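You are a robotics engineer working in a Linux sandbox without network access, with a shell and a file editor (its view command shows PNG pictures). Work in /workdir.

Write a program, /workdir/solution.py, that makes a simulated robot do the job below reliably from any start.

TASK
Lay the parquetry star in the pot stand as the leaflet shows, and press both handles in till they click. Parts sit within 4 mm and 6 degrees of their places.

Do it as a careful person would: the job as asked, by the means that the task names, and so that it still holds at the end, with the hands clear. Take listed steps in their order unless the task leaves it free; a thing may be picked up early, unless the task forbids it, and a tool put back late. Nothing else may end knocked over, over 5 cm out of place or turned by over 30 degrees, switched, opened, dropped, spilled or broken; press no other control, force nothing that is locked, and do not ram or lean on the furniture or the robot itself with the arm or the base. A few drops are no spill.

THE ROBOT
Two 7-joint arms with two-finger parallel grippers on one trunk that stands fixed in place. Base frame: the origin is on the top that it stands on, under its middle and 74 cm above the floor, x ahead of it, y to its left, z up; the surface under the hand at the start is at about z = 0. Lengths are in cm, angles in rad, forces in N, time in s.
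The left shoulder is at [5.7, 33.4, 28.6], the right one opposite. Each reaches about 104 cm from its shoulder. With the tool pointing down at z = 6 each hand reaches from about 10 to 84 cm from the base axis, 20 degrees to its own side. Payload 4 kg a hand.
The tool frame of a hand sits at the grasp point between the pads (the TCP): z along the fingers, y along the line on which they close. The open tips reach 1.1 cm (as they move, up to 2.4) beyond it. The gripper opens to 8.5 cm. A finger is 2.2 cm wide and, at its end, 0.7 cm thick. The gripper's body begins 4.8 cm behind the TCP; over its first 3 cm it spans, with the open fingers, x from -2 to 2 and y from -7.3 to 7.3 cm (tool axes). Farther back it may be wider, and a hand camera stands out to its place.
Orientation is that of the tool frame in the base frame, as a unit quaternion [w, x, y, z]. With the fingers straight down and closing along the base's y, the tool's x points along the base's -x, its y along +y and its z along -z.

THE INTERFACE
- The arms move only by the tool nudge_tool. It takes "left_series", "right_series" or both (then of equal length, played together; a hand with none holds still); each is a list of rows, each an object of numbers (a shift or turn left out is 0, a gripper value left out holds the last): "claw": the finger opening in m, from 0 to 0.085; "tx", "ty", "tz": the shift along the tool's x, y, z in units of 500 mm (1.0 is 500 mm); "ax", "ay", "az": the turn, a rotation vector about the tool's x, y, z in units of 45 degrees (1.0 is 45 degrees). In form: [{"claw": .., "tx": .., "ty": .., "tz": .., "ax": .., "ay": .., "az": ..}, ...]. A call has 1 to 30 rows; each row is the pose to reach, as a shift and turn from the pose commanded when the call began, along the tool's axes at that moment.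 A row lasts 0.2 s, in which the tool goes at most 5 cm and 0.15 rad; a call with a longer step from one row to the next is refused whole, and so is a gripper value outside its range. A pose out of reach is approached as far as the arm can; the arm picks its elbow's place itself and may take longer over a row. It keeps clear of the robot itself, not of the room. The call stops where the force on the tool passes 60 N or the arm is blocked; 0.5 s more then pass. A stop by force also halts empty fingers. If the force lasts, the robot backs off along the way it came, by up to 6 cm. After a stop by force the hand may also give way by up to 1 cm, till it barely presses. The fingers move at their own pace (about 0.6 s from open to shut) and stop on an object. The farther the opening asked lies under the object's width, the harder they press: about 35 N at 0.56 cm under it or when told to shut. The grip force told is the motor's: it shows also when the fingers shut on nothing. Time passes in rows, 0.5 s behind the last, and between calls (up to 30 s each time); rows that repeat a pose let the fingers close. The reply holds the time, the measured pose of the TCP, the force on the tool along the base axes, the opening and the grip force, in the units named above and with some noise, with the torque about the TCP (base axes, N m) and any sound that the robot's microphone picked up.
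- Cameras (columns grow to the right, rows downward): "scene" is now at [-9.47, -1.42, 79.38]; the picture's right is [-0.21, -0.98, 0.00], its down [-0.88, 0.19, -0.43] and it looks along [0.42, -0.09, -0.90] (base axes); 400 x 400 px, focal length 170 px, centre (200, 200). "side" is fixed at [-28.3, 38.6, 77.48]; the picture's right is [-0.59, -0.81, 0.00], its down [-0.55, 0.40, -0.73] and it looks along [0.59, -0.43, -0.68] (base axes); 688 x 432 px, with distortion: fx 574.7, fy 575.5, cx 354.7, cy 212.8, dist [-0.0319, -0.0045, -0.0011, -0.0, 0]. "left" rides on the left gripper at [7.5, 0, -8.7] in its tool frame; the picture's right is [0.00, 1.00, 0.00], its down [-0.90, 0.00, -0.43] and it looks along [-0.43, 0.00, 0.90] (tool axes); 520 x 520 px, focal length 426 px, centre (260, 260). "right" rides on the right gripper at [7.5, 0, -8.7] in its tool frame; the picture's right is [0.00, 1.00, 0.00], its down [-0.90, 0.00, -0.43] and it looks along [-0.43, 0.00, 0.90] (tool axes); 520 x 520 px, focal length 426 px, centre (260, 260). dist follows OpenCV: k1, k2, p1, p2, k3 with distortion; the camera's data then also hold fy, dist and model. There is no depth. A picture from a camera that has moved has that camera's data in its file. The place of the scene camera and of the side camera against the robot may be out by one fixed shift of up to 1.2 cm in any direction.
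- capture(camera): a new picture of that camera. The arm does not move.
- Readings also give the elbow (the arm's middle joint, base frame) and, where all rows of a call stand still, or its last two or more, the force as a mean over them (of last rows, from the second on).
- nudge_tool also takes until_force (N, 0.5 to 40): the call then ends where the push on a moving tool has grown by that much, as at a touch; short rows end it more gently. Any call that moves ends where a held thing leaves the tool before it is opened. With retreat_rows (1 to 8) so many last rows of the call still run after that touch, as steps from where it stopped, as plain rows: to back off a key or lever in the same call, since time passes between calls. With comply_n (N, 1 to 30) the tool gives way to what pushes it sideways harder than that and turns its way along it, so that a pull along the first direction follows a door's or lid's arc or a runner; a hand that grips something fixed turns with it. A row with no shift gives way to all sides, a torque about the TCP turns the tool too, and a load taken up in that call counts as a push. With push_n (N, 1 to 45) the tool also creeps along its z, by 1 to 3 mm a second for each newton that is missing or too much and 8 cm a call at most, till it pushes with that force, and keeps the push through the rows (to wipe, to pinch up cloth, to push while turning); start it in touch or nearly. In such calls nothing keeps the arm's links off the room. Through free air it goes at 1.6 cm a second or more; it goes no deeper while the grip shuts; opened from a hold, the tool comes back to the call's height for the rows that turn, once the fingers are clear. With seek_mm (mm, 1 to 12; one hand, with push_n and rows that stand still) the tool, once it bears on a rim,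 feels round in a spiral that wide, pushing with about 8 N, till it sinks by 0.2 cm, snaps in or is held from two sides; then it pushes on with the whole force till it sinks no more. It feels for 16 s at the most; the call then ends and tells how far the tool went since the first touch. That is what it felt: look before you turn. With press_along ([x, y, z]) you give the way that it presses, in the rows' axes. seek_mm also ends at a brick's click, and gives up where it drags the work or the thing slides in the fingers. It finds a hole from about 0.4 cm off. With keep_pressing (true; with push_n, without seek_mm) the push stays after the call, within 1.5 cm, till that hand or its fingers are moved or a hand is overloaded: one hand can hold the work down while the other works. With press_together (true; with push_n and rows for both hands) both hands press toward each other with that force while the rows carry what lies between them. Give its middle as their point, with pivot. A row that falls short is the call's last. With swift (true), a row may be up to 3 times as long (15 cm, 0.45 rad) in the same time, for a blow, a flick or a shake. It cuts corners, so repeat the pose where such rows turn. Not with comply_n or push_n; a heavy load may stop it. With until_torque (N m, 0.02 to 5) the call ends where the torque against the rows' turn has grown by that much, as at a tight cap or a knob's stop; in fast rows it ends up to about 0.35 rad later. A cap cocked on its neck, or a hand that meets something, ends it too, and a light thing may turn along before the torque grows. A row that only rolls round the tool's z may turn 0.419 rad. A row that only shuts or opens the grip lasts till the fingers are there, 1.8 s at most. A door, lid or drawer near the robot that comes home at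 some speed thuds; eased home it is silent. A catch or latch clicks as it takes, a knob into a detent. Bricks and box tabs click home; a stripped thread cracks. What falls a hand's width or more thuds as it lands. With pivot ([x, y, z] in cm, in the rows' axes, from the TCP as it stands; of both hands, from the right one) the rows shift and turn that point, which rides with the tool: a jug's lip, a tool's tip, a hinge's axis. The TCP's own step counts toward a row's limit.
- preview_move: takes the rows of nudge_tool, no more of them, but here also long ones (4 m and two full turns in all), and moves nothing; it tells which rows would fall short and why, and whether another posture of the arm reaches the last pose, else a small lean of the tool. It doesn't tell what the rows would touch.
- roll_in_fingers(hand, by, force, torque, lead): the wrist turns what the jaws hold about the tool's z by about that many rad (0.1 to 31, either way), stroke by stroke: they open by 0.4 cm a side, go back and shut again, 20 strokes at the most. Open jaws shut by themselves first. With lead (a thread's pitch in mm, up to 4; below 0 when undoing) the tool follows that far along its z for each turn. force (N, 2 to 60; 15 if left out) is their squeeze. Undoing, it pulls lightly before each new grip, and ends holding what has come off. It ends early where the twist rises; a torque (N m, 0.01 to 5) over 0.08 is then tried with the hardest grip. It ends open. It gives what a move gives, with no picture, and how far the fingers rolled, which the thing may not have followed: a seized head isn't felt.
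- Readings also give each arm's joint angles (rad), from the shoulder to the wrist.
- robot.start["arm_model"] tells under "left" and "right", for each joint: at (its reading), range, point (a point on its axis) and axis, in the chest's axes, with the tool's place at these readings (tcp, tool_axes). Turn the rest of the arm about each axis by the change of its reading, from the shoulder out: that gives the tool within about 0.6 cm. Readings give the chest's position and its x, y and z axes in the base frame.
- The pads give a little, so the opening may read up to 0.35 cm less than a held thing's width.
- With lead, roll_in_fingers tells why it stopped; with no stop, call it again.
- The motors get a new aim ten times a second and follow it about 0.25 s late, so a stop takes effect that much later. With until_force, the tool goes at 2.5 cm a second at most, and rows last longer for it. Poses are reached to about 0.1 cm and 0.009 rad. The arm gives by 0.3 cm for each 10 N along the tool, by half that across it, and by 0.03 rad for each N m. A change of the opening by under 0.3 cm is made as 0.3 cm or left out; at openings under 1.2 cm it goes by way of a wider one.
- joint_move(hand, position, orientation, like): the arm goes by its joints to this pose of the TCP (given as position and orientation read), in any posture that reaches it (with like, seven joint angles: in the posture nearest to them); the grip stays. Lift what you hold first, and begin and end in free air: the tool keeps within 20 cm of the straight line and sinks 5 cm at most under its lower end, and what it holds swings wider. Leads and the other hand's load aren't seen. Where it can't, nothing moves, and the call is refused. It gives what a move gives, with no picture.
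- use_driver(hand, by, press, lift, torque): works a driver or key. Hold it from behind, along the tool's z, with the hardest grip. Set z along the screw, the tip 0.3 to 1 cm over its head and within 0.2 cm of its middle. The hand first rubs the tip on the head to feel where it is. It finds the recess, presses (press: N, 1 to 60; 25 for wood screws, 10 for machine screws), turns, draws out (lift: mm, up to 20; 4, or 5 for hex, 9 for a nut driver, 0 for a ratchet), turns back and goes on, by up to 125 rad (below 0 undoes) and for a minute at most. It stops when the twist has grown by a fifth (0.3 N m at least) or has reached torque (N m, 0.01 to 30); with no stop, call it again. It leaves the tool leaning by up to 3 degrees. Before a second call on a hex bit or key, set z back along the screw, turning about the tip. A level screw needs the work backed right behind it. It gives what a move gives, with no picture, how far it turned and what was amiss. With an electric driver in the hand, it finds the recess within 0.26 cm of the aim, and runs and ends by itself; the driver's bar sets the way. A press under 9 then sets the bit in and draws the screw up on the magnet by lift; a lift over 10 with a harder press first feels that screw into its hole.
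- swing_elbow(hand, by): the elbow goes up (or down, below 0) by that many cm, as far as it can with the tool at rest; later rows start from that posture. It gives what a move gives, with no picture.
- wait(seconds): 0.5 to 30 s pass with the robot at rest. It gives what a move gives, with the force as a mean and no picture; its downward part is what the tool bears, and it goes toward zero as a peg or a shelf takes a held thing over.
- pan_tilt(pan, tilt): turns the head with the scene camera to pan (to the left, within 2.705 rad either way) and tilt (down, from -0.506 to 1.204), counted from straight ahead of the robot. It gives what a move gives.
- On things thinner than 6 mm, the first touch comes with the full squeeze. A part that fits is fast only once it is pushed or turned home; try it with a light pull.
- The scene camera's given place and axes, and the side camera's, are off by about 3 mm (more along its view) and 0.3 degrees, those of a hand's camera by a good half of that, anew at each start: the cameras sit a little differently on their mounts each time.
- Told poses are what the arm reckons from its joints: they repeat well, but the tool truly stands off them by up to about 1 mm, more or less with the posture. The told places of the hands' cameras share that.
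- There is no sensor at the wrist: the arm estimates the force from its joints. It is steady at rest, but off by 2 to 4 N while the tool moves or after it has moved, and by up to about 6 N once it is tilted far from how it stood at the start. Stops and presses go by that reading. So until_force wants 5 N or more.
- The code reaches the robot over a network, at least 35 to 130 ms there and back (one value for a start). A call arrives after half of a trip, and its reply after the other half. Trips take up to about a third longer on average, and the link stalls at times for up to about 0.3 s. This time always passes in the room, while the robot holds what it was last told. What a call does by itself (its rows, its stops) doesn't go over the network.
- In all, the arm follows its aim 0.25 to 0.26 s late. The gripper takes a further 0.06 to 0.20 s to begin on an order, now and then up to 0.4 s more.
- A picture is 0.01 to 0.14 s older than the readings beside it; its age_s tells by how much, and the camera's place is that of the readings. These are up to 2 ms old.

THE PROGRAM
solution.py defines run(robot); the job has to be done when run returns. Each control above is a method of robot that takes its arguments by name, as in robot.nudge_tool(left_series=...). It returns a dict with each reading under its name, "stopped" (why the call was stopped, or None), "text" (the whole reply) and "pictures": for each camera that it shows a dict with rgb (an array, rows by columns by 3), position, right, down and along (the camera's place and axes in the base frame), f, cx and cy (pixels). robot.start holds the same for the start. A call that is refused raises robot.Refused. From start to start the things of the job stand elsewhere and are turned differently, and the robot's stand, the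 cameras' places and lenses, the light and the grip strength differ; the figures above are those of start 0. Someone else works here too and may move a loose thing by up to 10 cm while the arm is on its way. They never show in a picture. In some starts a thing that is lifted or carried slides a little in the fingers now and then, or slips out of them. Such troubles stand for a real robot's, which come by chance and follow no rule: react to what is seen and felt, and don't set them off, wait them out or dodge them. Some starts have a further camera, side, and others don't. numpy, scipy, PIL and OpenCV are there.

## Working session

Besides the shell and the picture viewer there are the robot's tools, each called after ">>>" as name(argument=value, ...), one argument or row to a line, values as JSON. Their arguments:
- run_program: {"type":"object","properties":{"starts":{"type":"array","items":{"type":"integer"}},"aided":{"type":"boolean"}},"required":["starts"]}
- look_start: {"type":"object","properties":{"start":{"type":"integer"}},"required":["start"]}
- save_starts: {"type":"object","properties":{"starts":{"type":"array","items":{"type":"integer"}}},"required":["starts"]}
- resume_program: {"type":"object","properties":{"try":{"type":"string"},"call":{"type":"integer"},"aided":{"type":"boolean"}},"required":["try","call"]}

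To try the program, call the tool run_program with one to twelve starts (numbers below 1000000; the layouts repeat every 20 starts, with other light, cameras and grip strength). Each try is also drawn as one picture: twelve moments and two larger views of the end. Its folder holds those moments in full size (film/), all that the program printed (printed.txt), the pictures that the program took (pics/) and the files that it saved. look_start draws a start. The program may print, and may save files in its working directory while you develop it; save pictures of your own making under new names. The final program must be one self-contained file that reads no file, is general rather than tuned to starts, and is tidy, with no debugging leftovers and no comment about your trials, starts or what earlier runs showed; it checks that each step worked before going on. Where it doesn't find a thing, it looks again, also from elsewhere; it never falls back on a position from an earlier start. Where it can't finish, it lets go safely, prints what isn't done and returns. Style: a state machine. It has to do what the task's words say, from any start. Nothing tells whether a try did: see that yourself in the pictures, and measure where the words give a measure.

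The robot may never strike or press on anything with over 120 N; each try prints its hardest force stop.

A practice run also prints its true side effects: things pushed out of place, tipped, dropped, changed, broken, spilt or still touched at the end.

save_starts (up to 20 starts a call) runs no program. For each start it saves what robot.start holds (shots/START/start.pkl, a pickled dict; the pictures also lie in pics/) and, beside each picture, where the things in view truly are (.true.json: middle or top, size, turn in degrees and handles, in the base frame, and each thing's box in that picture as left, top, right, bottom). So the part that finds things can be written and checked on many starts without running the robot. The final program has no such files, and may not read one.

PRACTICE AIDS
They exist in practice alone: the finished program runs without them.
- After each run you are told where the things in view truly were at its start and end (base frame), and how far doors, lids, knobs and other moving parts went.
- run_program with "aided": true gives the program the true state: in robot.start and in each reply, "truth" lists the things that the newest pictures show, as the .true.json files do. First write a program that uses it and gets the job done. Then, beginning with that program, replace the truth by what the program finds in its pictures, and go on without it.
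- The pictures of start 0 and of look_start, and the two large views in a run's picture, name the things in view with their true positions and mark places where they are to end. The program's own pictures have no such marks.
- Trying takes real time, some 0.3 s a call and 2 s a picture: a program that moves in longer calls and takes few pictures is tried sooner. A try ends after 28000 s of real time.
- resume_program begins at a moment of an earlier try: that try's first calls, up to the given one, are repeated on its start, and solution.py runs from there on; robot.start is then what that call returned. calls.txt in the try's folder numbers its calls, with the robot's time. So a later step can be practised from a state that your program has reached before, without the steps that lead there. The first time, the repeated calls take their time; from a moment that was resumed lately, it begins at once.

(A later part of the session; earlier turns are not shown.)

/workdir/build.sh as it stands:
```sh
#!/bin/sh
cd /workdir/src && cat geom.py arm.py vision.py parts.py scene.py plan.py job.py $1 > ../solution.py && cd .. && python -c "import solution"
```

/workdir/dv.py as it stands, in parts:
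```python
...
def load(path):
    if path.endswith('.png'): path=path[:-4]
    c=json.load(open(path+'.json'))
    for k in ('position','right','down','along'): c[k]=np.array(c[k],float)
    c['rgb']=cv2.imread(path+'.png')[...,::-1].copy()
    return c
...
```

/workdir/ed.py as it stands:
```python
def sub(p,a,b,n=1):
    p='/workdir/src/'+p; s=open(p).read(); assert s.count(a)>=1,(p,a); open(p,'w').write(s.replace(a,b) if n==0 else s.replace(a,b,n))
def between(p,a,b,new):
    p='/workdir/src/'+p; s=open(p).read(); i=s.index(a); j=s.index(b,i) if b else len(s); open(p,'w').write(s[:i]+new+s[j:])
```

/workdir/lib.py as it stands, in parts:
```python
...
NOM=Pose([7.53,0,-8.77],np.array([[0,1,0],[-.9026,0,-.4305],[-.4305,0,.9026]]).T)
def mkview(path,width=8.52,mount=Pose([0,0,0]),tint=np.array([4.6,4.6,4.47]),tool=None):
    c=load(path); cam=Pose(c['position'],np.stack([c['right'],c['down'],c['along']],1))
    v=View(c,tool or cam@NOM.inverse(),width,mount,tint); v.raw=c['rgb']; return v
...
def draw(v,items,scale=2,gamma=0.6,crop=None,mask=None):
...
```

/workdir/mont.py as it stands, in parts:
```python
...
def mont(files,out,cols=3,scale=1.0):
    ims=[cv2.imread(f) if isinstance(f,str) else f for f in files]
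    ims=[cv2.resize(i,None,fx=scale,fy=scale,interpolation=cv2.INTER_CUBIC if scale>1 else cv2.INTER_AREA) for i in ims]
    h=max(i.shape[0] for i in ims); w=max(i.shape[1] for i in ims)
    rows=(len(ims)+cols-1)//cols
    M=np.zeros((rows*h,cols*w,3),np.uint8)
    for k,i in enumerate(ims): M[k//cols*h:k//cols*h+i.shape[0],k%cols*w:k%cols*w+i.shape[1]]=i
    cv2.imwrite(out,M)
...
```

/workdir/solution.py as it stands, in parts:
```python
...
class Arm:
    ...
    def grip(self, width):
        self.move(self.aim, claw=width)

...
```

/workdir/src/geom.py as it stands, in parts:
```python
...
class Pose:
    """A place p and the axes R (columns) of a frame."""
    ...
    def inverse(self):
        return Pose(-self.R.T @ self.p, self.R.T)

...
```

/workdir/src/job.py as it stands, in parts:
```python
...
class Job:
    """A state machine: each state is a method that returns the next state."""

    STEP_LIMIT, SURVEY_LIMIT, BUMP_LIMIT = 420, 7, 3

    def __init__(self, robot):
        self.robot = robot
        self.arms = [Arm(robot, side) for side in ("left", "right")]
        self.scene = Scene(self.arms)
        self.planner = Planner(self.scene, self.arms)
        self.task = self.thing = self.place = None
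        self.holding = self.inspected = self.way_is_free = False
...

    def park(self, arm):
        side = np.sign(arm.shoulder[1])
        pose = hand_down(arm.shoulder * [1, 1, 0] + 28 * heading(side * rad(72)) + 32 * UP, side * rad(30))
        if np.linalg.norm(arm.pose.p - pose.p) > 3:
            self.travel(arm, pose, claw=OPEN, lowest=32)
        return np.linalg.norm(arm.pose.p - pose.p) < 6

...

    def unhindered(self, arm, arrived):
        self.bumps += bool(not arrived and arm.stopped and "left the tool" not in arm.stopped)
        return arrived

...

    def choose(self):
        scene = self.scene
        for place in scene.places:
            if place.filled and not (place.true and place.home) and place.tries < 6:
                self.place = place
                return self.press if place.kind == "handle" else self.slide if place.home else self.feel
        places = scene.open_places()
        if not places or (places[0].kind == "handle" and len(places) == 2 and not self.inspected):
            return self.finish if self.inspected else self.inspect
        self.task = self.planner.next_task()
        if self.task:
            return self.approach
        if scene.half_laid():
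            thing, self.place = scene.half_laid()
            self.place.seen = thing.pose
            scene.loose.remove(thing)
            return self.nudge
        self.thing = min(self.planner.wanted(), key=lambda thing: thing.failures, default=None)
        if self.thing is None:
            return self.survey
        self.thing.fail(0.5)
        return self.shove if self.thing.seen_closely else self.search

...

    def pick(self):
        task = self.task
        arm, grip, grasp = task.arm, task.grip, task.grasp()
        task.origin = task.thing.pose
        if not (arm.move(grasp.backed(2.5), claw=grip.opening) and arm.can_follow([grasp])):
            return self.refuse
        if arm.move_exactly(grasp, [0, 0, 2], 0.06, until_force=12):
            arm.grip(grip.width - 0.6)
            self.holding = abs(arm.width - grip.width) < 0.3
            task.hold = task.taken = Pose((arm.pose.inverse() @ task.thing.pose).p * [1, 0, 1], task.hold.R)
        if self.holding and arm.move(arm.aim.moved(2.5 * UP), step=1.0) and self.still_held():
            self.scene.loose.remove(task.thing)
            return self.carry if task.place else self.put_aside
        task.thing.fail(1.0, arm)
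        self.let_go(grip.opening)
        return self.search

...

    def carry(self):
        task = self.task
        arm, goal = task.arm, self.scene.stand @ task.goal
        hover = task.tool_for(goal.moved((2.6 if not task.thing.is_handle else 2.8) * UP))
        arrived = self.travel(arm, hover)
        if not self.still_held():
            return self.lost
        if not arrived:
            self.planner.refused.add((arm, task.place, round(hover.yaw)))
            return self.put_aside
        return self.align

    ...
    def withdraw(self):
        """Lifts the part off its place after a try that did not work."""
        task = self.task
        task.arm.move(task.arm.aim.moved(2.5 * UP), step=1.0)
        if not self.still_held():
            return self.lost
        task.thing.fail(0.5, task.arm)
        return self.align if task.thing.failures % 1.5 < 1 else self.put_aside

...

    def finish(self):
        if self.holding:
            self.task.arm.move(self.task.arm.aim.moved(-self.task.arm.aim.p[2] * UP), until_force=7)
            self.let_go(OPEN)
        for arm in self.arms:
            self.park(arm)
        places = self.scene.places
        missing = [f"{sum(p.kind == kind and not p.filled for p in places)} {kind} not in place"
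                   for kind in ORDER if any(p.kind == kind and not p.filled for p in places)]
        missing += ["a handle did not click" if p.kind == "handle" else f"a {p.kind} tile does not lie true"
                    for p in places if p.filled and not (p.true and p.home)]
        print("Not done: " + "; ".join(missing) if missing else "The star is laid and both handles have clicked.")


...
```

```bash
cd /workdir && python - <<'E'
from ed import *
sub('job.py','STEP_LIMIT, SURVEY_LIMIT, BUMP_LIMIT = 420, 7, 3','STEP_LIMIT, SURVEY_LIMIT, BUMP_LIMIT, TRY_LIMIT = 420, 7, 3, 6')
sub('job.py','place.tries < 6:','place.tries < self.TRY_LIMIT:')
sub('job.py','''    def choose(self):
''','''    def choose(self):
        """Finishes off the parts already laid; then picks the next part, or a way to get at it."""
''')
sub('job.py','''    def pick(self):
''','''    def pick(self):
        """Grips the part, lifts it a little and checks by the opening that it is held."""
''')
sub('job.py','''    def carry(self):
''','''    def carry(self):
        """Brings the held part just above its place."""
''')
sub('job.py','''    def finish(self):
''','''    def finish(self):
        """Sets down whatever is still held, parks both arms and tells what is not done."""
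''')
sub('job.py','"""Lifts the part off its place after a try that did not work."""','"""Lifts the part off its place to align it anew; every third time it is put aside for a new grip."""')
sub('job.py','''    def park(self, arm):
''','''    def park(self, arm):
        """Moves the hand out to its own side, and tells whether it is there."""
''')
sub('job.py','''    def unhindered(self, arm, arrived):
''','''    def unhindered(self, arm, arrived):
        """Passes on whether a move arrived, and counts those that something in the way has stopped."""
''')
E
./build.sh && awk 'length>120{print FILENAME": "FNR}' solution.py; grep -c 'Spy\|pickle' solution.py; tail -22 solution.py; md5sum solution.py; cp solution.py v/final_candidate.py
```

```text
0
            arm.move(pushed, hold=1)
        arm.move(touch.moved(4 * UP), step=1.0)
        place.seen = None
        return self.choose

    def finish(self):
        """Sets down whatever is still held, parks both arms and tells what is not done."""
        if self.holding:
            self.task.arm.move(self.task.arm.aim.moved(-self.task.arm.aim.p[2] * UP), until_force=7)
            self.let_go(OPEN)
        for arm in self.arms:
            self.park(arm)
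        places = self.scene.places
        missing = [f"{sum(p.kind == kind and not p.filled for p in places)} {kind} not in place"
                   for kind in ORDER if any(p.kind == kind and not p.filled for p in places)]
        missing += ["a handle did not click" if p.kind == "handle" else f"a {p.kind} tile does not lie true"
                    for p in places if p.filled and not (p.true and p.home)]
        print("Not done: " + "; ".join(missing) if missing else "The star is laid and both handles have clicked.")


def run(robot):
    Job(robot).run()
47db32852f59521d5154214004860064  solution.py
```

>>> run_program(
  starts=[5000,5001,5002,5003,5004,5005,5006,5007,5008,5009],
)

```text
start 5000: the program ran to its end; ended at 1086 s after 750 calls; force stops 0; side effects: none; picture: runs/028_start5000/film.png
truly, at the start (base frame, cm): cream diamond middle [32.0, 19.3, 1.6], turned 24.0 degrees; black diamond middle [26.6, 11.5, 1.6], turned -18.0 degrees; cream diamond middle [23.2, -28.7, 1.6], turned -14.0 degrees; black diamond middle [32.0, -22.1, 1.6], turned 24.0 degrees; cream diamond middle [40.8, 11.5, 1.6], turned -8.0 degrees; black diamond middle [42.0, -31.0, 1.6], turned -164.0 degrees; red diamond middle [43.5, 28.6, 1.6], turned -171.0 degrees; red diamond middle [23.2, 21.4, 1.6], turned -170.0 degrees; red diamond middle [40.8, 18.7, 1.6], turned -8.0 degrees; red diamond middle [23.2, -21.5, 1.6], turned -14.0 degrees; red diamond middle [44.5, -22.9, 1.6], turned -121.0 degrees; red diamond middle [32.0, -29.3, 1.6], turned 24.0 degrees; bar handle middle [32.1, 31.8, 1.2], turned 111.0 degrees; bar handle middle [29.3, -47.8, 0.6], turned -20.0 degrees; parquetry leaflet middle [60.4, -0.9, 13.3], turned -88.0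 degrees; pot stand middle [32.0, -5.0, 1.8], turned -90.0 degrees
truly, at the end (base frame, cm): cream diamond middle [28.9, -3.2, 2.6], turned -30.0 degrees; black diamond middle [32.0, -1.4, 2.6], turned -90.0 degrees; cream diamond middle [32.0, -8.6, 2.6], turned -90.0 degrees; black diamond middle [35.1, -6.7, 2.6], turned -30.0 degrees; cream diamond middle [35.1, -3.1, 2.6], turned 30.0 degrees; black diamond middle [28.9, -6.8, 2.6], turned -150.0 degrees; red diamond middle [35.1, -10.4, 2.6], turned -151.0 degrees; red diamond middle [28.9, 0.4, 2.6], turned -150.0 degrees; red diamond middle [35.1, 0.4, 2.6], turned -30.0 degrees; red diamond middle [25.8, -4.9, 2.6], turned -89.0 degrees; red diamond middle [38.3, -4.9, 2.6], turned -90.0 degrees; red diamond middle [28.9, -10.4, 2.6], turned -30.0 degrees; bar handle middle [32.0, 4.8, 3.8], turned 90.0 degrees; bar handle middle [32.0, -14.8, 3.8], turned 90.0 degrees
The star is laid and both handles have clicked.

start 5001: the program ran to its end; ended at 954 s after 692 calls; force stops 0; side effects: none; picture: runs/028_start5001/film.png
truly, at the start (base frame, cm): cream diamond middle [43.6, 35.2, 0.7], turned -73.0 degrees; black diamond middle [23.2, 11.5, 1.6], turned -14.0 degrees; cream diamond middle [23.2, -28.7, 1.6], turned -14.0 degrees; black diamond middle [32.0, -22.1, 1.6], turned 24.0 degrees; cream diamond middle [46.4, 8.6, 1.3], turned -88.0 degrees; black diamond middle [42.4, -31.5, 1.6], turned 94.0 degrees; red diamond middle [32.0, 12.1, 1.6], turned 24.0 degrees; red diamond middle [23.2, 18.7, 1.6], turned -14.0 degrees; red diamond middle [40.8, 18.7, 1.6], turned -8.0 degrees; red diamond middle [18.6, -7.6, 1.6], turned -94.0 degrees; red diamond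 middle [41.7, -21.6, 1.6], turned 126.0 degrees; red diamond middle [32.0, -29.3, 1.6], turned 24.0 degrees; bar handle middle [43.9, 24.7, 1.5], turned -70.0 degrees; bar handle middle [29.0, -42.1, 1.2], turned -138.0 degrees; parquetry leaflet middle [59.8, -7.5, 13.3], turned -91.0 degrees; pot stand middle [32.0, -5.0, 1.8], turned -90.0 degrees
truly, at the end (base frame, cm): cream diamond middle [32.1, -8.7, 2.6], turned -90.0 degrees; black diamond middle [29.0, -6.8, 2.6], turned 30.0 degrees; cream diamond middle [35.1, -3.1, 2.6], turned 30.0 degrees; black diamond middle [35.1, -6.8, 2.6], turned -30.0 degrees; cream diamond middle [28.9, -3.1, 2.6], turned 150.0 degrees; black diamond middle [32.0, -1.4, 2.6], turned 90.0 degrees; red diamond middle [35.1, 0.5, 2.6], turned -30.0 degrees; red diamond middle [35.2, -10.4, 2.6], turned 30.0 degrees; red diamond middle [28.9, -10.4, 2.6], turned -30.0 degrees; red diamond middle [38.3, -5.1, 2.6], turned -90.0 degrees; red diamond middle [28.8, 0.5, 2.6], turned -150.0 degrees; red diamond middle [25.8, -5.1, 2.6], turned 90.0 degrees; bar handle middle [32.0, 4.8, 3.8], turned -90.0 degrees; bar handle middle [32.0, -14.8, 3.8], turned 90.0 degrees
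The star is laid and both handles have clicked.

start 5002: the program ran to its end; ended at 1248 s after 861 calls; force stops 0; side effects: none; picture: runs/028_start5002/film.png
truly, at the start (base frame, cm): cream diamond middle [27.0, 19.3, 1.6], turned 24.0 degrees; black diamond middle [16.0, 12.1, 1.6], turned 109.0 degrees; cream diamond middle [18.2, -28.7, 1.6], turned -14.0 degrees; black diamond middle [27.0, -22.1, 1.6], turned 24.0 degrees; cream diamond middle [39.2, 17.0, 1.6], turned 10.0 degrees; black diamond middle [35.8, -28.7, 1.6], turned -8.0 degrees; red diamond middle [46.1, 25.0, 0.7], turned -165.0 degrees; red diamond middle [16.1, 21.4, 1.6], turned -93.0 degrees; red diamond middle [31.7, 32.7, 1.1], turned 112.0 degrees; red diamond middle [18.2, -21.5, 1.6], turned -14.0 degrees; red diamond middle [35.8, -21.5, 1.6], turned -8.0 degrees; red diamond middle [27.0, -29.3, 1.6], turned 24.0 degrees; bar handle middle [34.6, 25.4, 1.5], turned 82.0 degrees; bar handle middle [26.8, -41.2, 1.3], turned -65.0 degrees; parquetry leaflet middle [55.2, -9.1, 13.3], turned -87.0 degrees; pot stand middle [27.0, -5.0, 1.8], turned -90.0 degrees
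truly, at the end (base frame, cm): cream diamond middle [30.2, -3.2, 2.6], turned 30.0 degrees; black diamond middle [23.9, -6.9, 2.6], turned 30.0 degrees; cream diamond middle [27.0, -8.6, 2.6], turned -90.0 degrees; black diamond middle [30.1, -6.8, 2.6], turned -30.0 degrees; cream diamond middle [24.0, -3.2, 2.6], turned -30.0 degrees; black diamond middle [27.1, -1.4, 2.6], turned -90.0 degrees; red diamond middle [33.3, -5.0, 2.6], turned 90.0 degrees; red diamond middle [20.7, -5.0, 2.6], turned -90.0 degrees; red diamond middle [23.8, 0.4, 2.6], turned 30.0 degrees; red diamond middle [30.1, -10.5, 2.6], turned 30.0 degrees; red diamond middle [30.1, 0.5, 2.6], turned -30.0 degrees; red diamond middle [23.8, -10.5, 2.6], turned -30.0 degrees; bar handle middle [27.0, 4.8, 3.8], turned -90.0 degrees; bar handle middle [27.0, -14.8, 3.8], turned 90.0 degrees
The star is laid and both handles have clicked.

start 5003: the program ran to its end; ended at 998 s after 714 calls; force stops 0; side effects: none; picture: runs/028_start5003/film.png
truly, at the start (base frame, cm): cream diamond middle [32.0, 19.3, 1.6], turned 24.0 degrees; black diamond middle [23.2, 11.5, 1.6], turned -14.0 degrees; cream diamond middle [23.2, -28.7, 1.6], turned -14.0 degrees; black diamond middle [32.0, -22.1, 1.6], turned 24.0 degrees; cream diamond middle [40.8, 11.5, 1.6], turned -8.0 degrees; black diamond middle [40.8, -28.7, 1.6], turned -8.0 degrees; red diamond middle [32.0, 12.1, 1.6], turned 24.0 degrees; red diamond middle [23.2, 18.7, 1.6], turned -14.0 degrees; red diamond middle [40.8, 18.7, 1.6], turned -8.0 degrees; red diamond middle [23.2, -21.5, 1.6], turned -14.0 degrees; red diamond middle [41.5, -21.0, 1.6], turned -153.0 degrees; red diamond middle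 [32.0, -29.3, 1.6], turned 24.0 degrees; bar handle middle [40.9, 29.2, 1.5], turned -129.0 degrees; bar handle middle [30.6, -45.2, 0.6], turned 169.0 degrees; parquetry leaflet middle [59.4, -12.7, 13.3], turned -90.0 degrees; pot stand middle [32.0, -5.0, 1.8], turned -90.0 degrees
truly, at the end (base frame, cm): cream diamond middle [28.8, -3.2, 2.6], turned -30.0 degrees; black diamond middle [28.8, -6.7, 2.6], turned 30.0 degrees; cream diamond middle [31.9, -8.6, 2.6], turned -90.0 degrees; black diamond middle [35.0, -6.7, 2.6], turned -30.0 degrees; cream diamond middle [35.0, -3.2, 2.6], turned 30.0 degrees; black diamond middle [31.9, -1.4, 2.6], turned 90.0 degrees; red diamond middle [35.1, 0.4, 2.6], turned -30.0 degrees; red diamond middle [28.8, 0.5, 2.6], turned 30.0 degrees; red diamond middle [28.8, -10.4, 2.6], turned -30.0 degrees; red diamond middle [25.7, -5.0, 2.6], turned -90.0 degrees; red diamond middle [35.1, -10.3, 2.6], turned -150.0 degrees; red diamond middle [38.2, -5.1, 2.6], turned 90.0 degrees; bar handle middle [32.0, 4.8, 3.8], turned -90.0 degrees; bar handle middle [32.0, -14.8, 3.8], turned 90.0 degrees
The star is laid and both handles have clicked.

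start 5004: the program ran to its end; ended at 1046 s after 746 calls; force stops 0; side effects: none; picture: runs/028_start5004/film.png
truly, at the start (base frame, cm): cream diamond middle [32.0, 14.3, 1.6], turned 24.0 degrees; black diamond middle [23.2, 6.5, 1.6], turned -14.0 degrees; cream diamond middle [23.2, -33.7, 1.6], turned -14.0 degrees; black diamond middle [32.0, -27.1, 1.6], turned 24.0 degrees; cream diamond middle [40.8, 6.5, 1.6], turned -8.0 degrees; black diamond middle [45.8, -34.6, 1.5], turned 79.0 degrees; red diamond middle [32.0, 7.1, 1.6], turned 24.0 degrees; red diamond middle [23.2, 13.7, 1.6], turned -14.0 degrees; red diamond middle [43.3, 15.6, 1.6], turned 139.0 degrees; red diamond middle [23.2, -26.5, 1.6], turned -14.0 degrees; red diamond middle [40.8, -26.5, 1.6], turned -8.0 degrees; red diamond middle [32.4, -36.4, 1.6], turned 12.0 degrees; bar handle middle [33.5, 29.5, 0.6], turned 160.0 degrees; bar handle middle [32.0, -47.5, 1.1], turned -61.0 degrees; pot stand middle [32.0, -10.0, 1.8], turned -90.0 degrees; parquetry leaflet middle [61.7, -8.7, 13.3], turned -88.0 degrees
truly, at the end (base frame, cm): cream diamond middle [28.9, -8.1, 2.6], turned -30.0 degrees; black diamond middle [35.2, -11.7, 2.6], turned -30.0 degrees; cream diamond middle [32.0, -13.4, 2.6], turned -90.0 degrees; black diamond middle [32.1, -6.4, 2.6], turned 90.0 degrees; cream diamond middle [35.2, -8.1, 2.6], turned 30.0 degrees; black diamond middle [28.9, -11.7, 2.6], turned -150.0 degrees; red diamond middle [35.1, -4.5, 2.6], turned -30.0 degrees; red diamond middle [29.0, -4.6, 2.6], turned 30.0 degrees; red diamond middle [25.7, -10.1, 2.6], turned 90.0 degrees; red diamond middle [28.8, -15.3, 2.6], turned -30.0 degrees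; red diamond middle [38.4, -10.0, 2.6], turned 90.0 degrees; red diamond middle [35.1, -15.5, 2.6], turned 31.0 degrees; bar handle middle [32.0, -0.2, 3.8], turned -90.0 degrees; bar handle middle [32.0, -19.8, 3.8], turned 90.0 degrees
The star is laid and both handles have clicked.

start 5005: the program ran to its end; ended at 964 s after 707 calls; force stops 0; side effects: none; picture: runs/028_start5005/film.png
truly, at the start (base frame, cm): cream diamond middle [33.1, 25.3, 1.6], turned 74.0 degrees; black diamond middle [23.2, 16.5, 1.6], turned -14.0 degrees; cream diamond middle [23.2, -23.7, 1.6], turned -14.0 degrees; black diamond middle [32.0, -17.1, 1.6], turned 24.0 degrees; cream diamond middle [37.9, 15.2, 1.6], turned -9.0 degrees; black diamond middle [42.2, -26.8, 1.6], turned -55.0 degrees; red diamond middle [33.4, 39.3, 0.7], turned 164.0 degrees; red diamond middle [23.5, 25.6, 1.6], turned -100.0 degrees; red diamond middle [40.5, 26.7, 1.6], turned 113.0 degrees; red diamond middle [23.2, -16.5, 1.6], turned -14.0 degrees; red diamond middle [42.8, -16.3, 1.6], turned 20.0 degrees; red diamond middle [32.0, -24.3, 1.6], turned 24.0 degrees; bar handle middle [50.5, 25.2, 0.6], turned 70.0 degrees; bar handle middle [38.5, -36.4, 1.2], turned -65.0 degrees; parquetry leaflet middle [59.7, -2.5, 13.3], turned -87.0 degrees; pot stand middle [32.0, 0.0, 1.8], turned -90.0 degrees
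truly, at the end (base frame, cm): cream diamond middle [28.8, 1.9, 2.6], turned -30.0 degrees; black diamond middle [32.1, 3.6, 2.6], turned -90.0 degrees; cream diamond middle [32.0, -3.6, 2.6], turned -90.0 degrees; black diamond middle [35.2, -1.7, 2.6], turned -30.0 degrees; cream diamond middle [35.2, 1.9, 2.6], turned 30.0 degrees; black diamond middle [28.8, -1.9, 2.6], turned 30.0 degrees; red diamond middle [35.2, -5.3, 2.6], turned -148.0 degrees; red diamond middle [28.9, 5.5, 2.6], turned -150.0 degrees; red diamond middle [38.3, 0.0, 2.6], turned 90.0 degrees; red diamond middle [25.7, 0.0, 2.6], turned -90.0 degrees; red diamond middle [35.2, 5.5, 2.6], turned -30.0 degrees; red diamond middle [28.9, -5.5, 2.6], turned -30.0 degrees; bar handle middle [32.0, 9.8, 3.8], turned -90.0 degrees; bar handle middle [32.0, -9.8, 3.8], turned -90.0 degrees
The star is laid and both handles have clicked.

start 5006: the program ran to its end; ended at 1062 s after 742 calls; force stops 0; side effects: none; picture: runs/028_start5006/film.png
truly, at the start (base frame, cm): cream diamond middle [31.4, 27.6, 0.7], turned -83.0 degrees; black diamond middle [18.2, 1.5, 1.6], turned -14.0 degrees; cream diamond middle [18.2, -38.7, 1.6], turned -14.0 degrees; black diamond middle [27.0, -32.1, 1.6], turned 24.0 degrees; cream diamond middle [38.3, 2.0, 1.6], turned 127.0 degrees; black diamond middle [35.8, -38.7, 1.6], turned -8.0 degrees; red diamond middle [27.0, 2.1, 1.6], turned 24.0 degrees; red diamond middle [18.2, 8.7, 1.6], turned -14.0 degrees; red diamond middle [38.3, 18.2, 1.6], turned 174.0 degrees; red diamond middle [18.2, -31.5, 1.6], turned -14.0 degrees; red diamond middle [35.8, -31.5, 1.6], turned -8.0 degrees; red diamond middle [27.0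, -39.3, 1.6], turned 24.0 degrees; bar handle middle [45.0, 11.3, 0.6], turned -106.0 degrees; bar handle middle [29.7, -52.7, 0.9], turned -56.0 degrees; parquetry leaflet middle [54.5, -15.0, 13.3], turned -90.0 degrees; pot stand middle [27.0, -15.0, 1.8], turned -90.0 degrees
truly, at the end (base frame, cm): cream diamond middle [23.8, -13.1, 2.6], turned 150.0 degrees; black diamond middle [23.8, -16.7, 2.6], turned 30.0 degrees; cream diamond middle [26.9, -18.4, 2.6], turned -90.0 degrees; black diamond middle [27.0, -11.4, 2.6], turned -90.0 degrees; cream diamond middle [30.1, -13.1, 2.6], turned 30.0 degrees; black diamond middle [30.1, -16.7, 2.6], turned -30.0 degrees; red diamond middle [23.8, -20.4, 2.6], turned -30.0 degrees; red diamond middle [30.2, -9.5, 2.6], turned -30.0 degrees; red diamond middle [20.7, -15.0, 2.6], turned 90.0 degrees; red diamond middle [23.8, -9.6, 2.6], turned -150.0 degrees; red diamond middle [33.3, -15.1, 2.6], turned 90.0 degrees; red diamond middle [30.1, -20.3, 2.6], turned 30.0 degrees; bar handle middle [27.0, -24.8, 3.8], turned 90.0 degrees; bar handle middle [27.0, -5.2, 3.8], turned 90.0 degrees
The star is laid and both handles have clicked.

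start 5007: the program ran to its end; ended at 1109 s after 795 calls; force stops 0; side effects: none; picture: runs/028_start5007/film.png
truly, at the start (base frame, cm): cream diamond middle [31.7, 30.6, 0.7], turned -9.0 degrees; black diamond middle [23.2, 6.5, 1.6], turned -14.0 degrees; cream diamond middle [23.2, -33.7, 1.6], turned -14.0 degrees; black diamond middle [32.0, -27.1, 1.6], turned 24.0 degrees; cream diamond middle [46.1, 2.5, 1.3], turned 86.0 degrees; black diamond middle [40.8, -33.7, 1.6], turned -8.0 degrees; red diamond middle [33.7, 11.7, 1.6], turned -46.0 degrees; red diamond middle [23.2, 13.7, 1.6], turned -14.0 degrees; red diamond middle [42.7, 15.1, 1.6], turned -130.0 degrees; red diamond middle [23.2, -26.5, 1.6], turned -14.0 degrees; red diamond middle [43.5, -26.1, 1.6], turned 74.0 degrees; red diamond middle [32.0, -34.3, 1.6], turned 24.0 degrees; bar handle middle [40.5, 25.1, 1.2], turned 40.0 degrees; bar handle middle [39.3, -44.5, 1.7], turned -88.0 degrees; pot stand middle [32.0, -10.0, 1.8], turned -90.0 degrees; parquetry leaflet middle [61.6, -5.3, 13.3], turned -89.0 degrees
truly, at the end (base frame, cm): cream diamond middle [35.1, -8.1, 2.6], turned 30.0 degrees; black diamond middle [32.0, -6.4, 2.6], turned -90.0 degrees; cream diamond middle [32.0, -13.6, 2.6], turned -90.0 degrees; black diamond middle [35.2, -11.8, 2.6], turned 150.0 degrees; cream diamond middle [28.9, -8.1, 2.6], turned -30.0 degrees; black diamond middle [28.9, -11.7, 2.6], turned 30.0 degrees; red diamond middle [35.1, -4.5, 2.6], turned -30.0 degrees; red diamond middle [35.2, -15.4, 2.6], turned 30.0 degrees; red diamond middle [28.9, -4.6, 2.6], turned -150.0 degrees; red diamond middle [25.7, -10.0, 2.6], turned -90.0 degrees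; red diamond middle [38.3, -10.0, 2.6], turned 90.0 degrees; red diamond middle [28.8, -15.4, 2.6], turned -30.0 degrees; bar handle middle [32.0, -0.2, 3.8], turned 90.0 degrees; bar handle middle [32.0, -19.8, 3.8], turned 90.0 degrees
The star is laid and both handles have clicked.

start 5008: the program ran to its end; ended at 1144 s after 785 calls; force stops 0; side effects: none; picture: runs/028_start5008/film.png
truly, at the start (base frame, cm): cream diamond middle [41.8, 18.7, 1.6], turned 171.0 degrees; black diamond middle [23.2, 11.5, 1.6], turned -14.0 degrees; cream diamond middle [23.2, -28.7, 1.6], turned -14.0 degrees; black diamond middle [32.0, -22.1, 1.6], turned 24.0 degrees; cream diamond middle [40.8, 11.5, 1.6], turned -8.0 degrees; black diamond middle [41.9, -31.5, 1.6], turned -92.0 degrees; red diamond middle [32.0, 12.1, 1.6], turned 24.0 degrees; red diamond middle [23.2, 18.7, 1.6], turned -14.0 degrees; red diamond middle [38.1, 38.5, 0.7], turned -67.0 degrees; red diamond middle [20.8, -21.6, 1.6], turned 165.0 degrees; red diamond middle [40.8, -21.5, 1.6], turned -8.0 degrees; red diamond middle [32.0, -29.3, 1.6], turned 24.0 degrees; bar handle middle [46.4, 26.1, 1.2], turned -19.0 degrees; bar handle middle [34.1, -41.3, 1.0], turned -91.0 degrees; parquetry leaflet middle [59.3, -12.0, 13.3], turned -96.0 degrees; pot stand middle [32.0, -5.0, 1.8], turned -90.0 degrees
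truly, at the end (base frame, cm): cream diamond middle [29.0, -3.1, 2.6], turned 150.0 degrees; black diamond middle [28.8, -6.9, 2.6], turned 30.0 degrees; cream diamond middle [32.0, -8.6, 2.6], turned -90.0 degrees; black diamond middle [35.2, -6.7, 2.6], turned -29.0 degrees; cream diamond middle [35.2, -3.1, 2.6], turned 30.0 degrees; black diamond middle [32.1, -1.3, 2.6], turned -90.0 degrees; red diamond middle [35.2, 0.5, 2.6], turned -30.0 degrees; red diamond middle [28.9, 0.5, 2.6], turned 30.0 degrees; red diamond middle [28.8, -10.4, 2.6], turned -30.0 degrees; red diamond middle [35.1, -10.3, 2.6], turned -150.0 degrees; red diamond middle [38.4, -5.0, 2.6], turned 90.0 degrees; red diamond middle [25.7, -5.0, 2.6], turned 90.0 degrees; bar handle middle [32.0, 4.8, 3.8], turned -90.0 degrees; bar handle middle [32.0, -14.8, 3.8], turned 90.0 degrees
The star is laid and both handles have clicked.

start 5009: the program ran to its end; ended at 1595 s after 1076 calls; force stops 0; side effects: none; picture: runs/028_start5009/film.png
truly, at the start (base frame, cm): cream diamond middle [40.8, 31.7, 1.6], turned 121.0 degrees; black diamond middle [24.7, 22.4, 1.6], turned 165.0 degrees; cream diamond middle [23.2, -18.7, 1.6], turned -14.0 degrees; black diamond middle [32.0, -12.1, 1.6], turned 24.0 degrees; cream diamond middle [44.3, 20.1, 1.6], turned -7.0 degrees; black diamond middle [40.8, -18.7, 1.6], turned -8.0 degrees; red diamond middle [35.5, 21.8, 1.6], turned -135.0 degrees; red diamond middle [18.9, 28.9, 1.6], turned 179.0 degrees; red diamond middle [41.9, 41.5, 1.3], turned 86.0 degrees; red diamond middle [23.2, -11.5, 1.6], turned -14.0 degrees; red diamond middle [40.8, -11.5, 1.6], turned -8.0 degrees; red diamond middle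 [32.0, -19.3, 1.6], turned 24.0 degrees; bar handle middle [32.1, 41.0, 1.1], turned 63.0 degrees; bar handle middle [28.3, -29.7, 1.6], turned -90.0 degrees; pot stand middle [32.0, 5.0, 1.8], turned -90.0 degrees; parquetry project board middle [32.0, 5.0, 1.2], turned -90.0 degrees
truly, at the end (base frame, cm): cream diamond middle [32.0, 1.2, 2.6], turned 90.0 degrees; black diamond middle [35.0, 3.1, 2.6], turned 150.0 degrees; cream diamond middle [28.9, 6.8, 2.6], turned -30.0 degrees; black diamond middle [32.0, 8.6, 2.6], turned -90.0 degrees; cream diamond middle [35.1, 6.9, 2.6], turned 30.0 degrees; black diamond middle [29.0, 3.2, 2.6], turned 30.0 degrees; red diamond middle [35.1, 10.5, 2.6], turned 150.0 degrees; red diamond middle [38.4, 5.0, 2.6], turned -90.0 degrees; red diamond middle [25.8, 4.8, 2.6], turned -90.0 degrees; red diamond middle [28.8, -0.4, 2.6], turned -30.0 degrees; red diamond middle [28.9, 10.4, 2.6], turned 30.0 degrees; red diamond middle [35.2, -0.4, 2.6], turned 30.0 degrees; bar handle middle [32.0, 14.8, 3.8], turned -90.0 degrees; bar handle middle [32.0, -4.8, 3.8], turned 90.0 degrees
The star is laid and both handles have clicked.
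```

```bash
cd /workdir; ls runs/028_start5009; ls runs/028_start5009/pics | wc -l; ls runs/028_start5009/pics | sed -n 1,8p; cut -d' ' -f4- runs/028_start5009/calls.txt | sort | uniq -c; cat $(ls runs/028_start5009/pics/*.json | sed -n 20p) | head -c 700
```

```text
calls.txt
film
film.png
pics
printed.txt
solution.py
384
000_left.json
000_left.png
000_right.json
000_right.png
000_scene.json
000_scene.png
000_side.json
000_side.png
    188 capture
    611 nudge_tool
    240 preview_move
     37 swing_elbow
{"position": [28.73, -23.97, 17.85], "right": [-0.6937, -0.7203, 0.0008], "down": [-0.6505, 0.627, 0.4286], "along": [-0.3092, 0.2968, -0.9035], "f": 426.3, "cx": 260.0, "cy": 260.0, "age_s": 0.026}
```

View /workdir/runs/028_start5009/film.png

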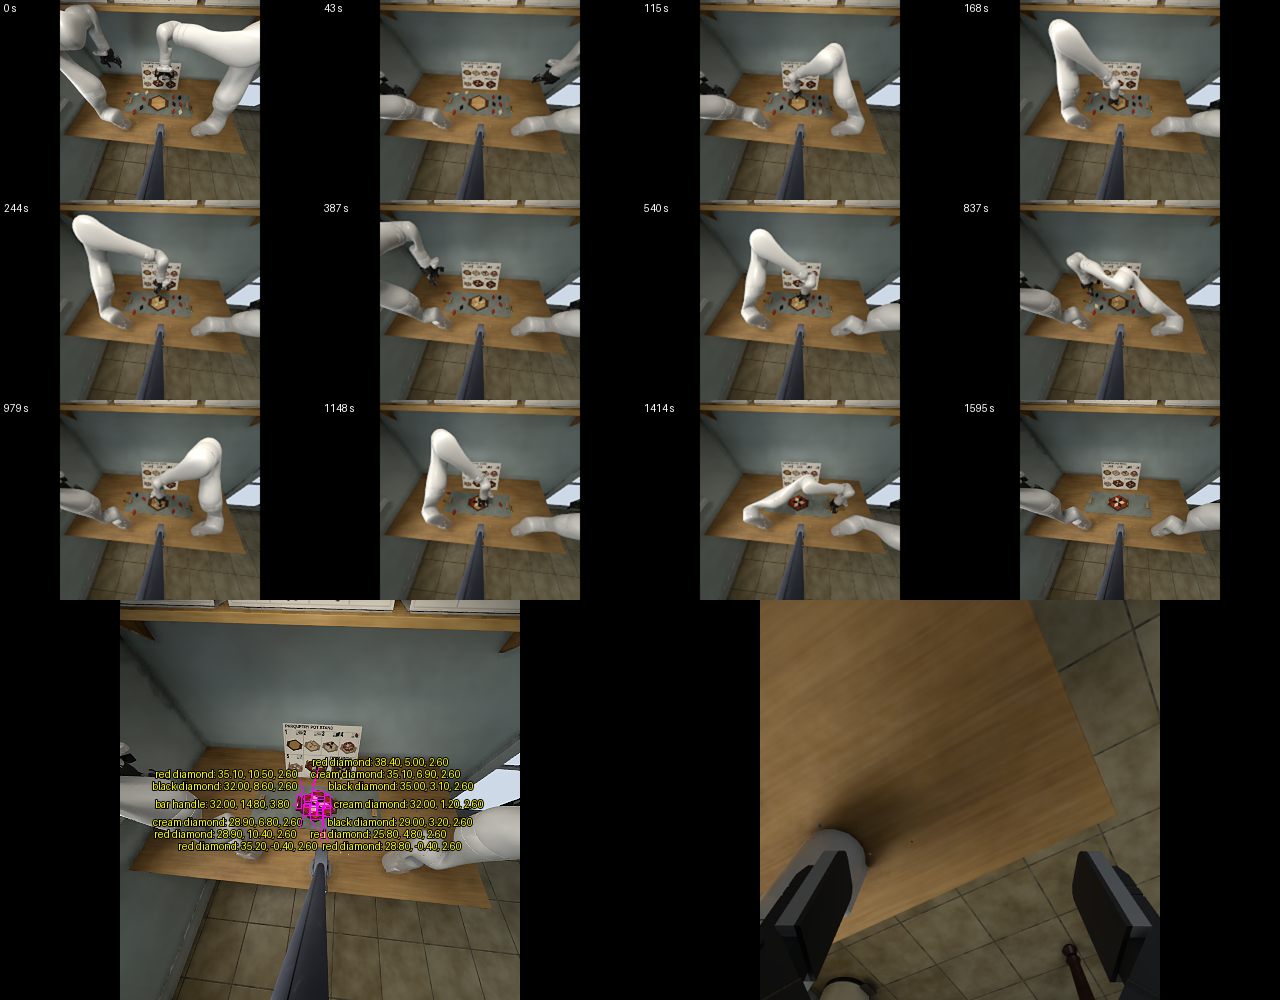

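```bash
cd /workdir && cat mont.py; cat > w5.py <<'E'
from rp import *
import sys
def seq(d):
    F=sorted((f for f in glob.glob(d+'/pics/*.json') if '/000_' not in f),key=lambda f:int(os.path.basename(f).split('_')[0]))
    T=[l.split() for l in open(d+'/calls.txt') if 'capture' in l]; out=[]
    for f,t in zip(F,T):
        c=json.load(open(f)); cam=Pose(c['position'],np.stack([c['right'],c['down'],c['along']],1)); tool=cam@NOM.inverse()
        out.append((int(t[0]),float(t[1]),os.path.basename(f)[:-5],tool))
    return out
if __name__=='__main__':
    d=glob.glob('runs/'+sys.argv[1])[0]; a,b=float(sys.argv[2]),float(sys.argv[3])
    print(' | '.join(f"{f.split('_')[0]}{f.split('_')[1][0]} {t:.0f}s {p.p[0]:.0f},{p.p[1]:.0f},{p.p[2]:.0f}" for n,t,f,p in seq(d) if a<t<b))
E
python w5.py 028_start5009 55 900
```

```text
import sys,cv2,numpy as np
def mont(files,out,cols=3,scale=1.0):
    ims=[cv2.imread(f) if isinstance(f,str) else f for f in files]
    ims=[cv2.resize(i,None,fx=scale,fy=scale,interpolation=cv2.INTER_CUBIC if scale>1 else cv2.INTER_AREA) for i in ims]
    h=max(i.shape[0] for i in ims); w=max(i.shape[1] for i in ims)
    rows=(len(ims)+cols-1)//cols
    M=np.zeros((rows*h,cols*w,3),np.uint8)
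    for k,i in enumerate(ims): M[k//cols*h:k//cols*h+i.shape[0],k%cols*w:k%cols*w+i.shape[1]]=i
    cv2.imwrite(out,M)
if __name__=='__main__':
    mont(sys.argv[4:],sys.argv[1],int(sys.argv[2]),float(sys.argv[3]))
046r 82s 43,14,15 | 050r 85s 44,20,9 | 059r 94s 35,7,7 | 062r 96s 35,7,6 | 070r 102s 35,7,11 | 073r 106s 35,7,11 | 091l 137s 22,-25,15 | 094l 139s 23,-19,9 | 103l 149s 29,7,8 | 106l 150s 29,7,6 | 118l 160s 29,7,11 | 121l 164s 29,7,11 | 130l 176s 35,29,15 | 134l 179s 41,32,9 | 143l 189s 32,1,8 | 145l 190s 32,1,6 | 154l 198s 32,1,11 | 158l 202s 32,1,11 | 167l 215s 29,-7,15 | 170l 218s 32,-12,9 | 179l 228s 35,3,8 | 185l 235s 36,3,19 | 188l 238s 36,3,19 | 193l 245s 36,3,19 | 197l 256s 32,5,15 | 201l 260s 32,5,15 | 205l 266s 32,5,15 | 223l 295s 35,3,11 | 226l 299s 35,3,11 | 235l 310s 32,5,15 | 238l 314s 32,5,15 | 242l 321s 32,5,15 | 246l 329s 33,-1,16 | 249l 332s 35,4,10 | 259l 344s 36,3,19 | 263l 348s 36,3,19 | 267l 355s 36,3,19 | 270l 363s 32,5,15 | 274l 367s 32,5,15 | 278l 374s 32,5,15 | 288r 401s 32,-5,16 | 291r 404s 35,1,10 | 295r 410s 26,-1,16 | 298r 412s 32,1,10 | 307r 426s 32,1,11 | 310r 430s 32,1,11 | 315r 433s 32,5,15 | 319r 443s 32,5,15 | 324r 453s 32,5,15 | 329r 461s 26,-1,16 | 332r 464s 32,1,10 | 341r 478s 32,1,11 | 344r 482s 32,1,11 | 348r 484s 32,5,15 | 353r 496s 32,5,15 | 358r 505s 32,5,15 | 362r 511s 26,-1,16 | 365r 514s 32,1,10 | 372l 535s 32,-5,16 | 375l 537s 34,2,10 | 386l 556s 32,1,11 | 389l 560s 32,1,11 | 392l 562s 32,5,15 | 395l 566s 32,5,15 | 401l 574s 32,5,15 | 409r 595s 32,-4,16 | 412r 598s 35,2,10 | 416r 604s 26,-1,16 | 420r 608s 32,1,10 | 428l 628s 32,-5,16 | 431l 630s 34,2,10 | 442l 648s 32,1,11 | 445l 652s 32,1,11 | 448l 654s 32,5,15 | 451l 658s 32,5,15 | 455l 665s 32,5,15 | 463r 685s 33,-4,16 | 466r 688s 35,2,10 | 476r 706s 32,1,11 |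 479r 709s 32,1,11 | 484r 713s 32,5,15 | 488r 723s 32,5,15 | 493r 733s 32,5,15 | 496r 740s 26,-1,16 | 499r 742s 32,1,10 | 510r 754s 31,29,6 | 521l 778s 34,-3,17 | 524l 780s 36,3,11 | 533l 792s 40,31,7 | 544r 812s 36,25,15 | 547r 815s 32,29,9 | 557r 826s 32,29,19 | 560r 830s 32,29,19 | 565r 837s 32,29,19 | 568r 852s 21,32,15 | 571r 854s 25,28,9 | 579r 864s 32,1,7 | 581r 866s 32,1,6 | 595r 879s 32,1,11 | 599r 882s 32,1,11
```

```bash
cd /workdir && cat > w6.py <<'E'
from w5 import *
d=glob.glob('runs/'+sys.argv[1])[0]; P=np.array(eval(sys.argv[2]),float); want=list(map(int,sys.argv[3:])); ims=[]
for n,t,f,p in seq(d):
    if int(f.split('_')[0]) in want:
        v=mkview(f'{d}/pics/{f}.png'); dist=np.linalg.norm(v.camera.p-P); im=draw(v,[],scale=dist/426*150/9.5,crop=(P,150))
        im=np.ascontiguousarray(im); cv2.putText(im,f'{f} {t:.0f}s',(4,16),0,.5,(0,255,0),1); ims.append(im)
mont(ims,'v/a.png',4)
E
python w6.py 028_start5009 '(33,3,2.6)' 158 179 185 197 226 249 270 298 307 332 365 386 420 476 499 524
```

```text
(no output)
```

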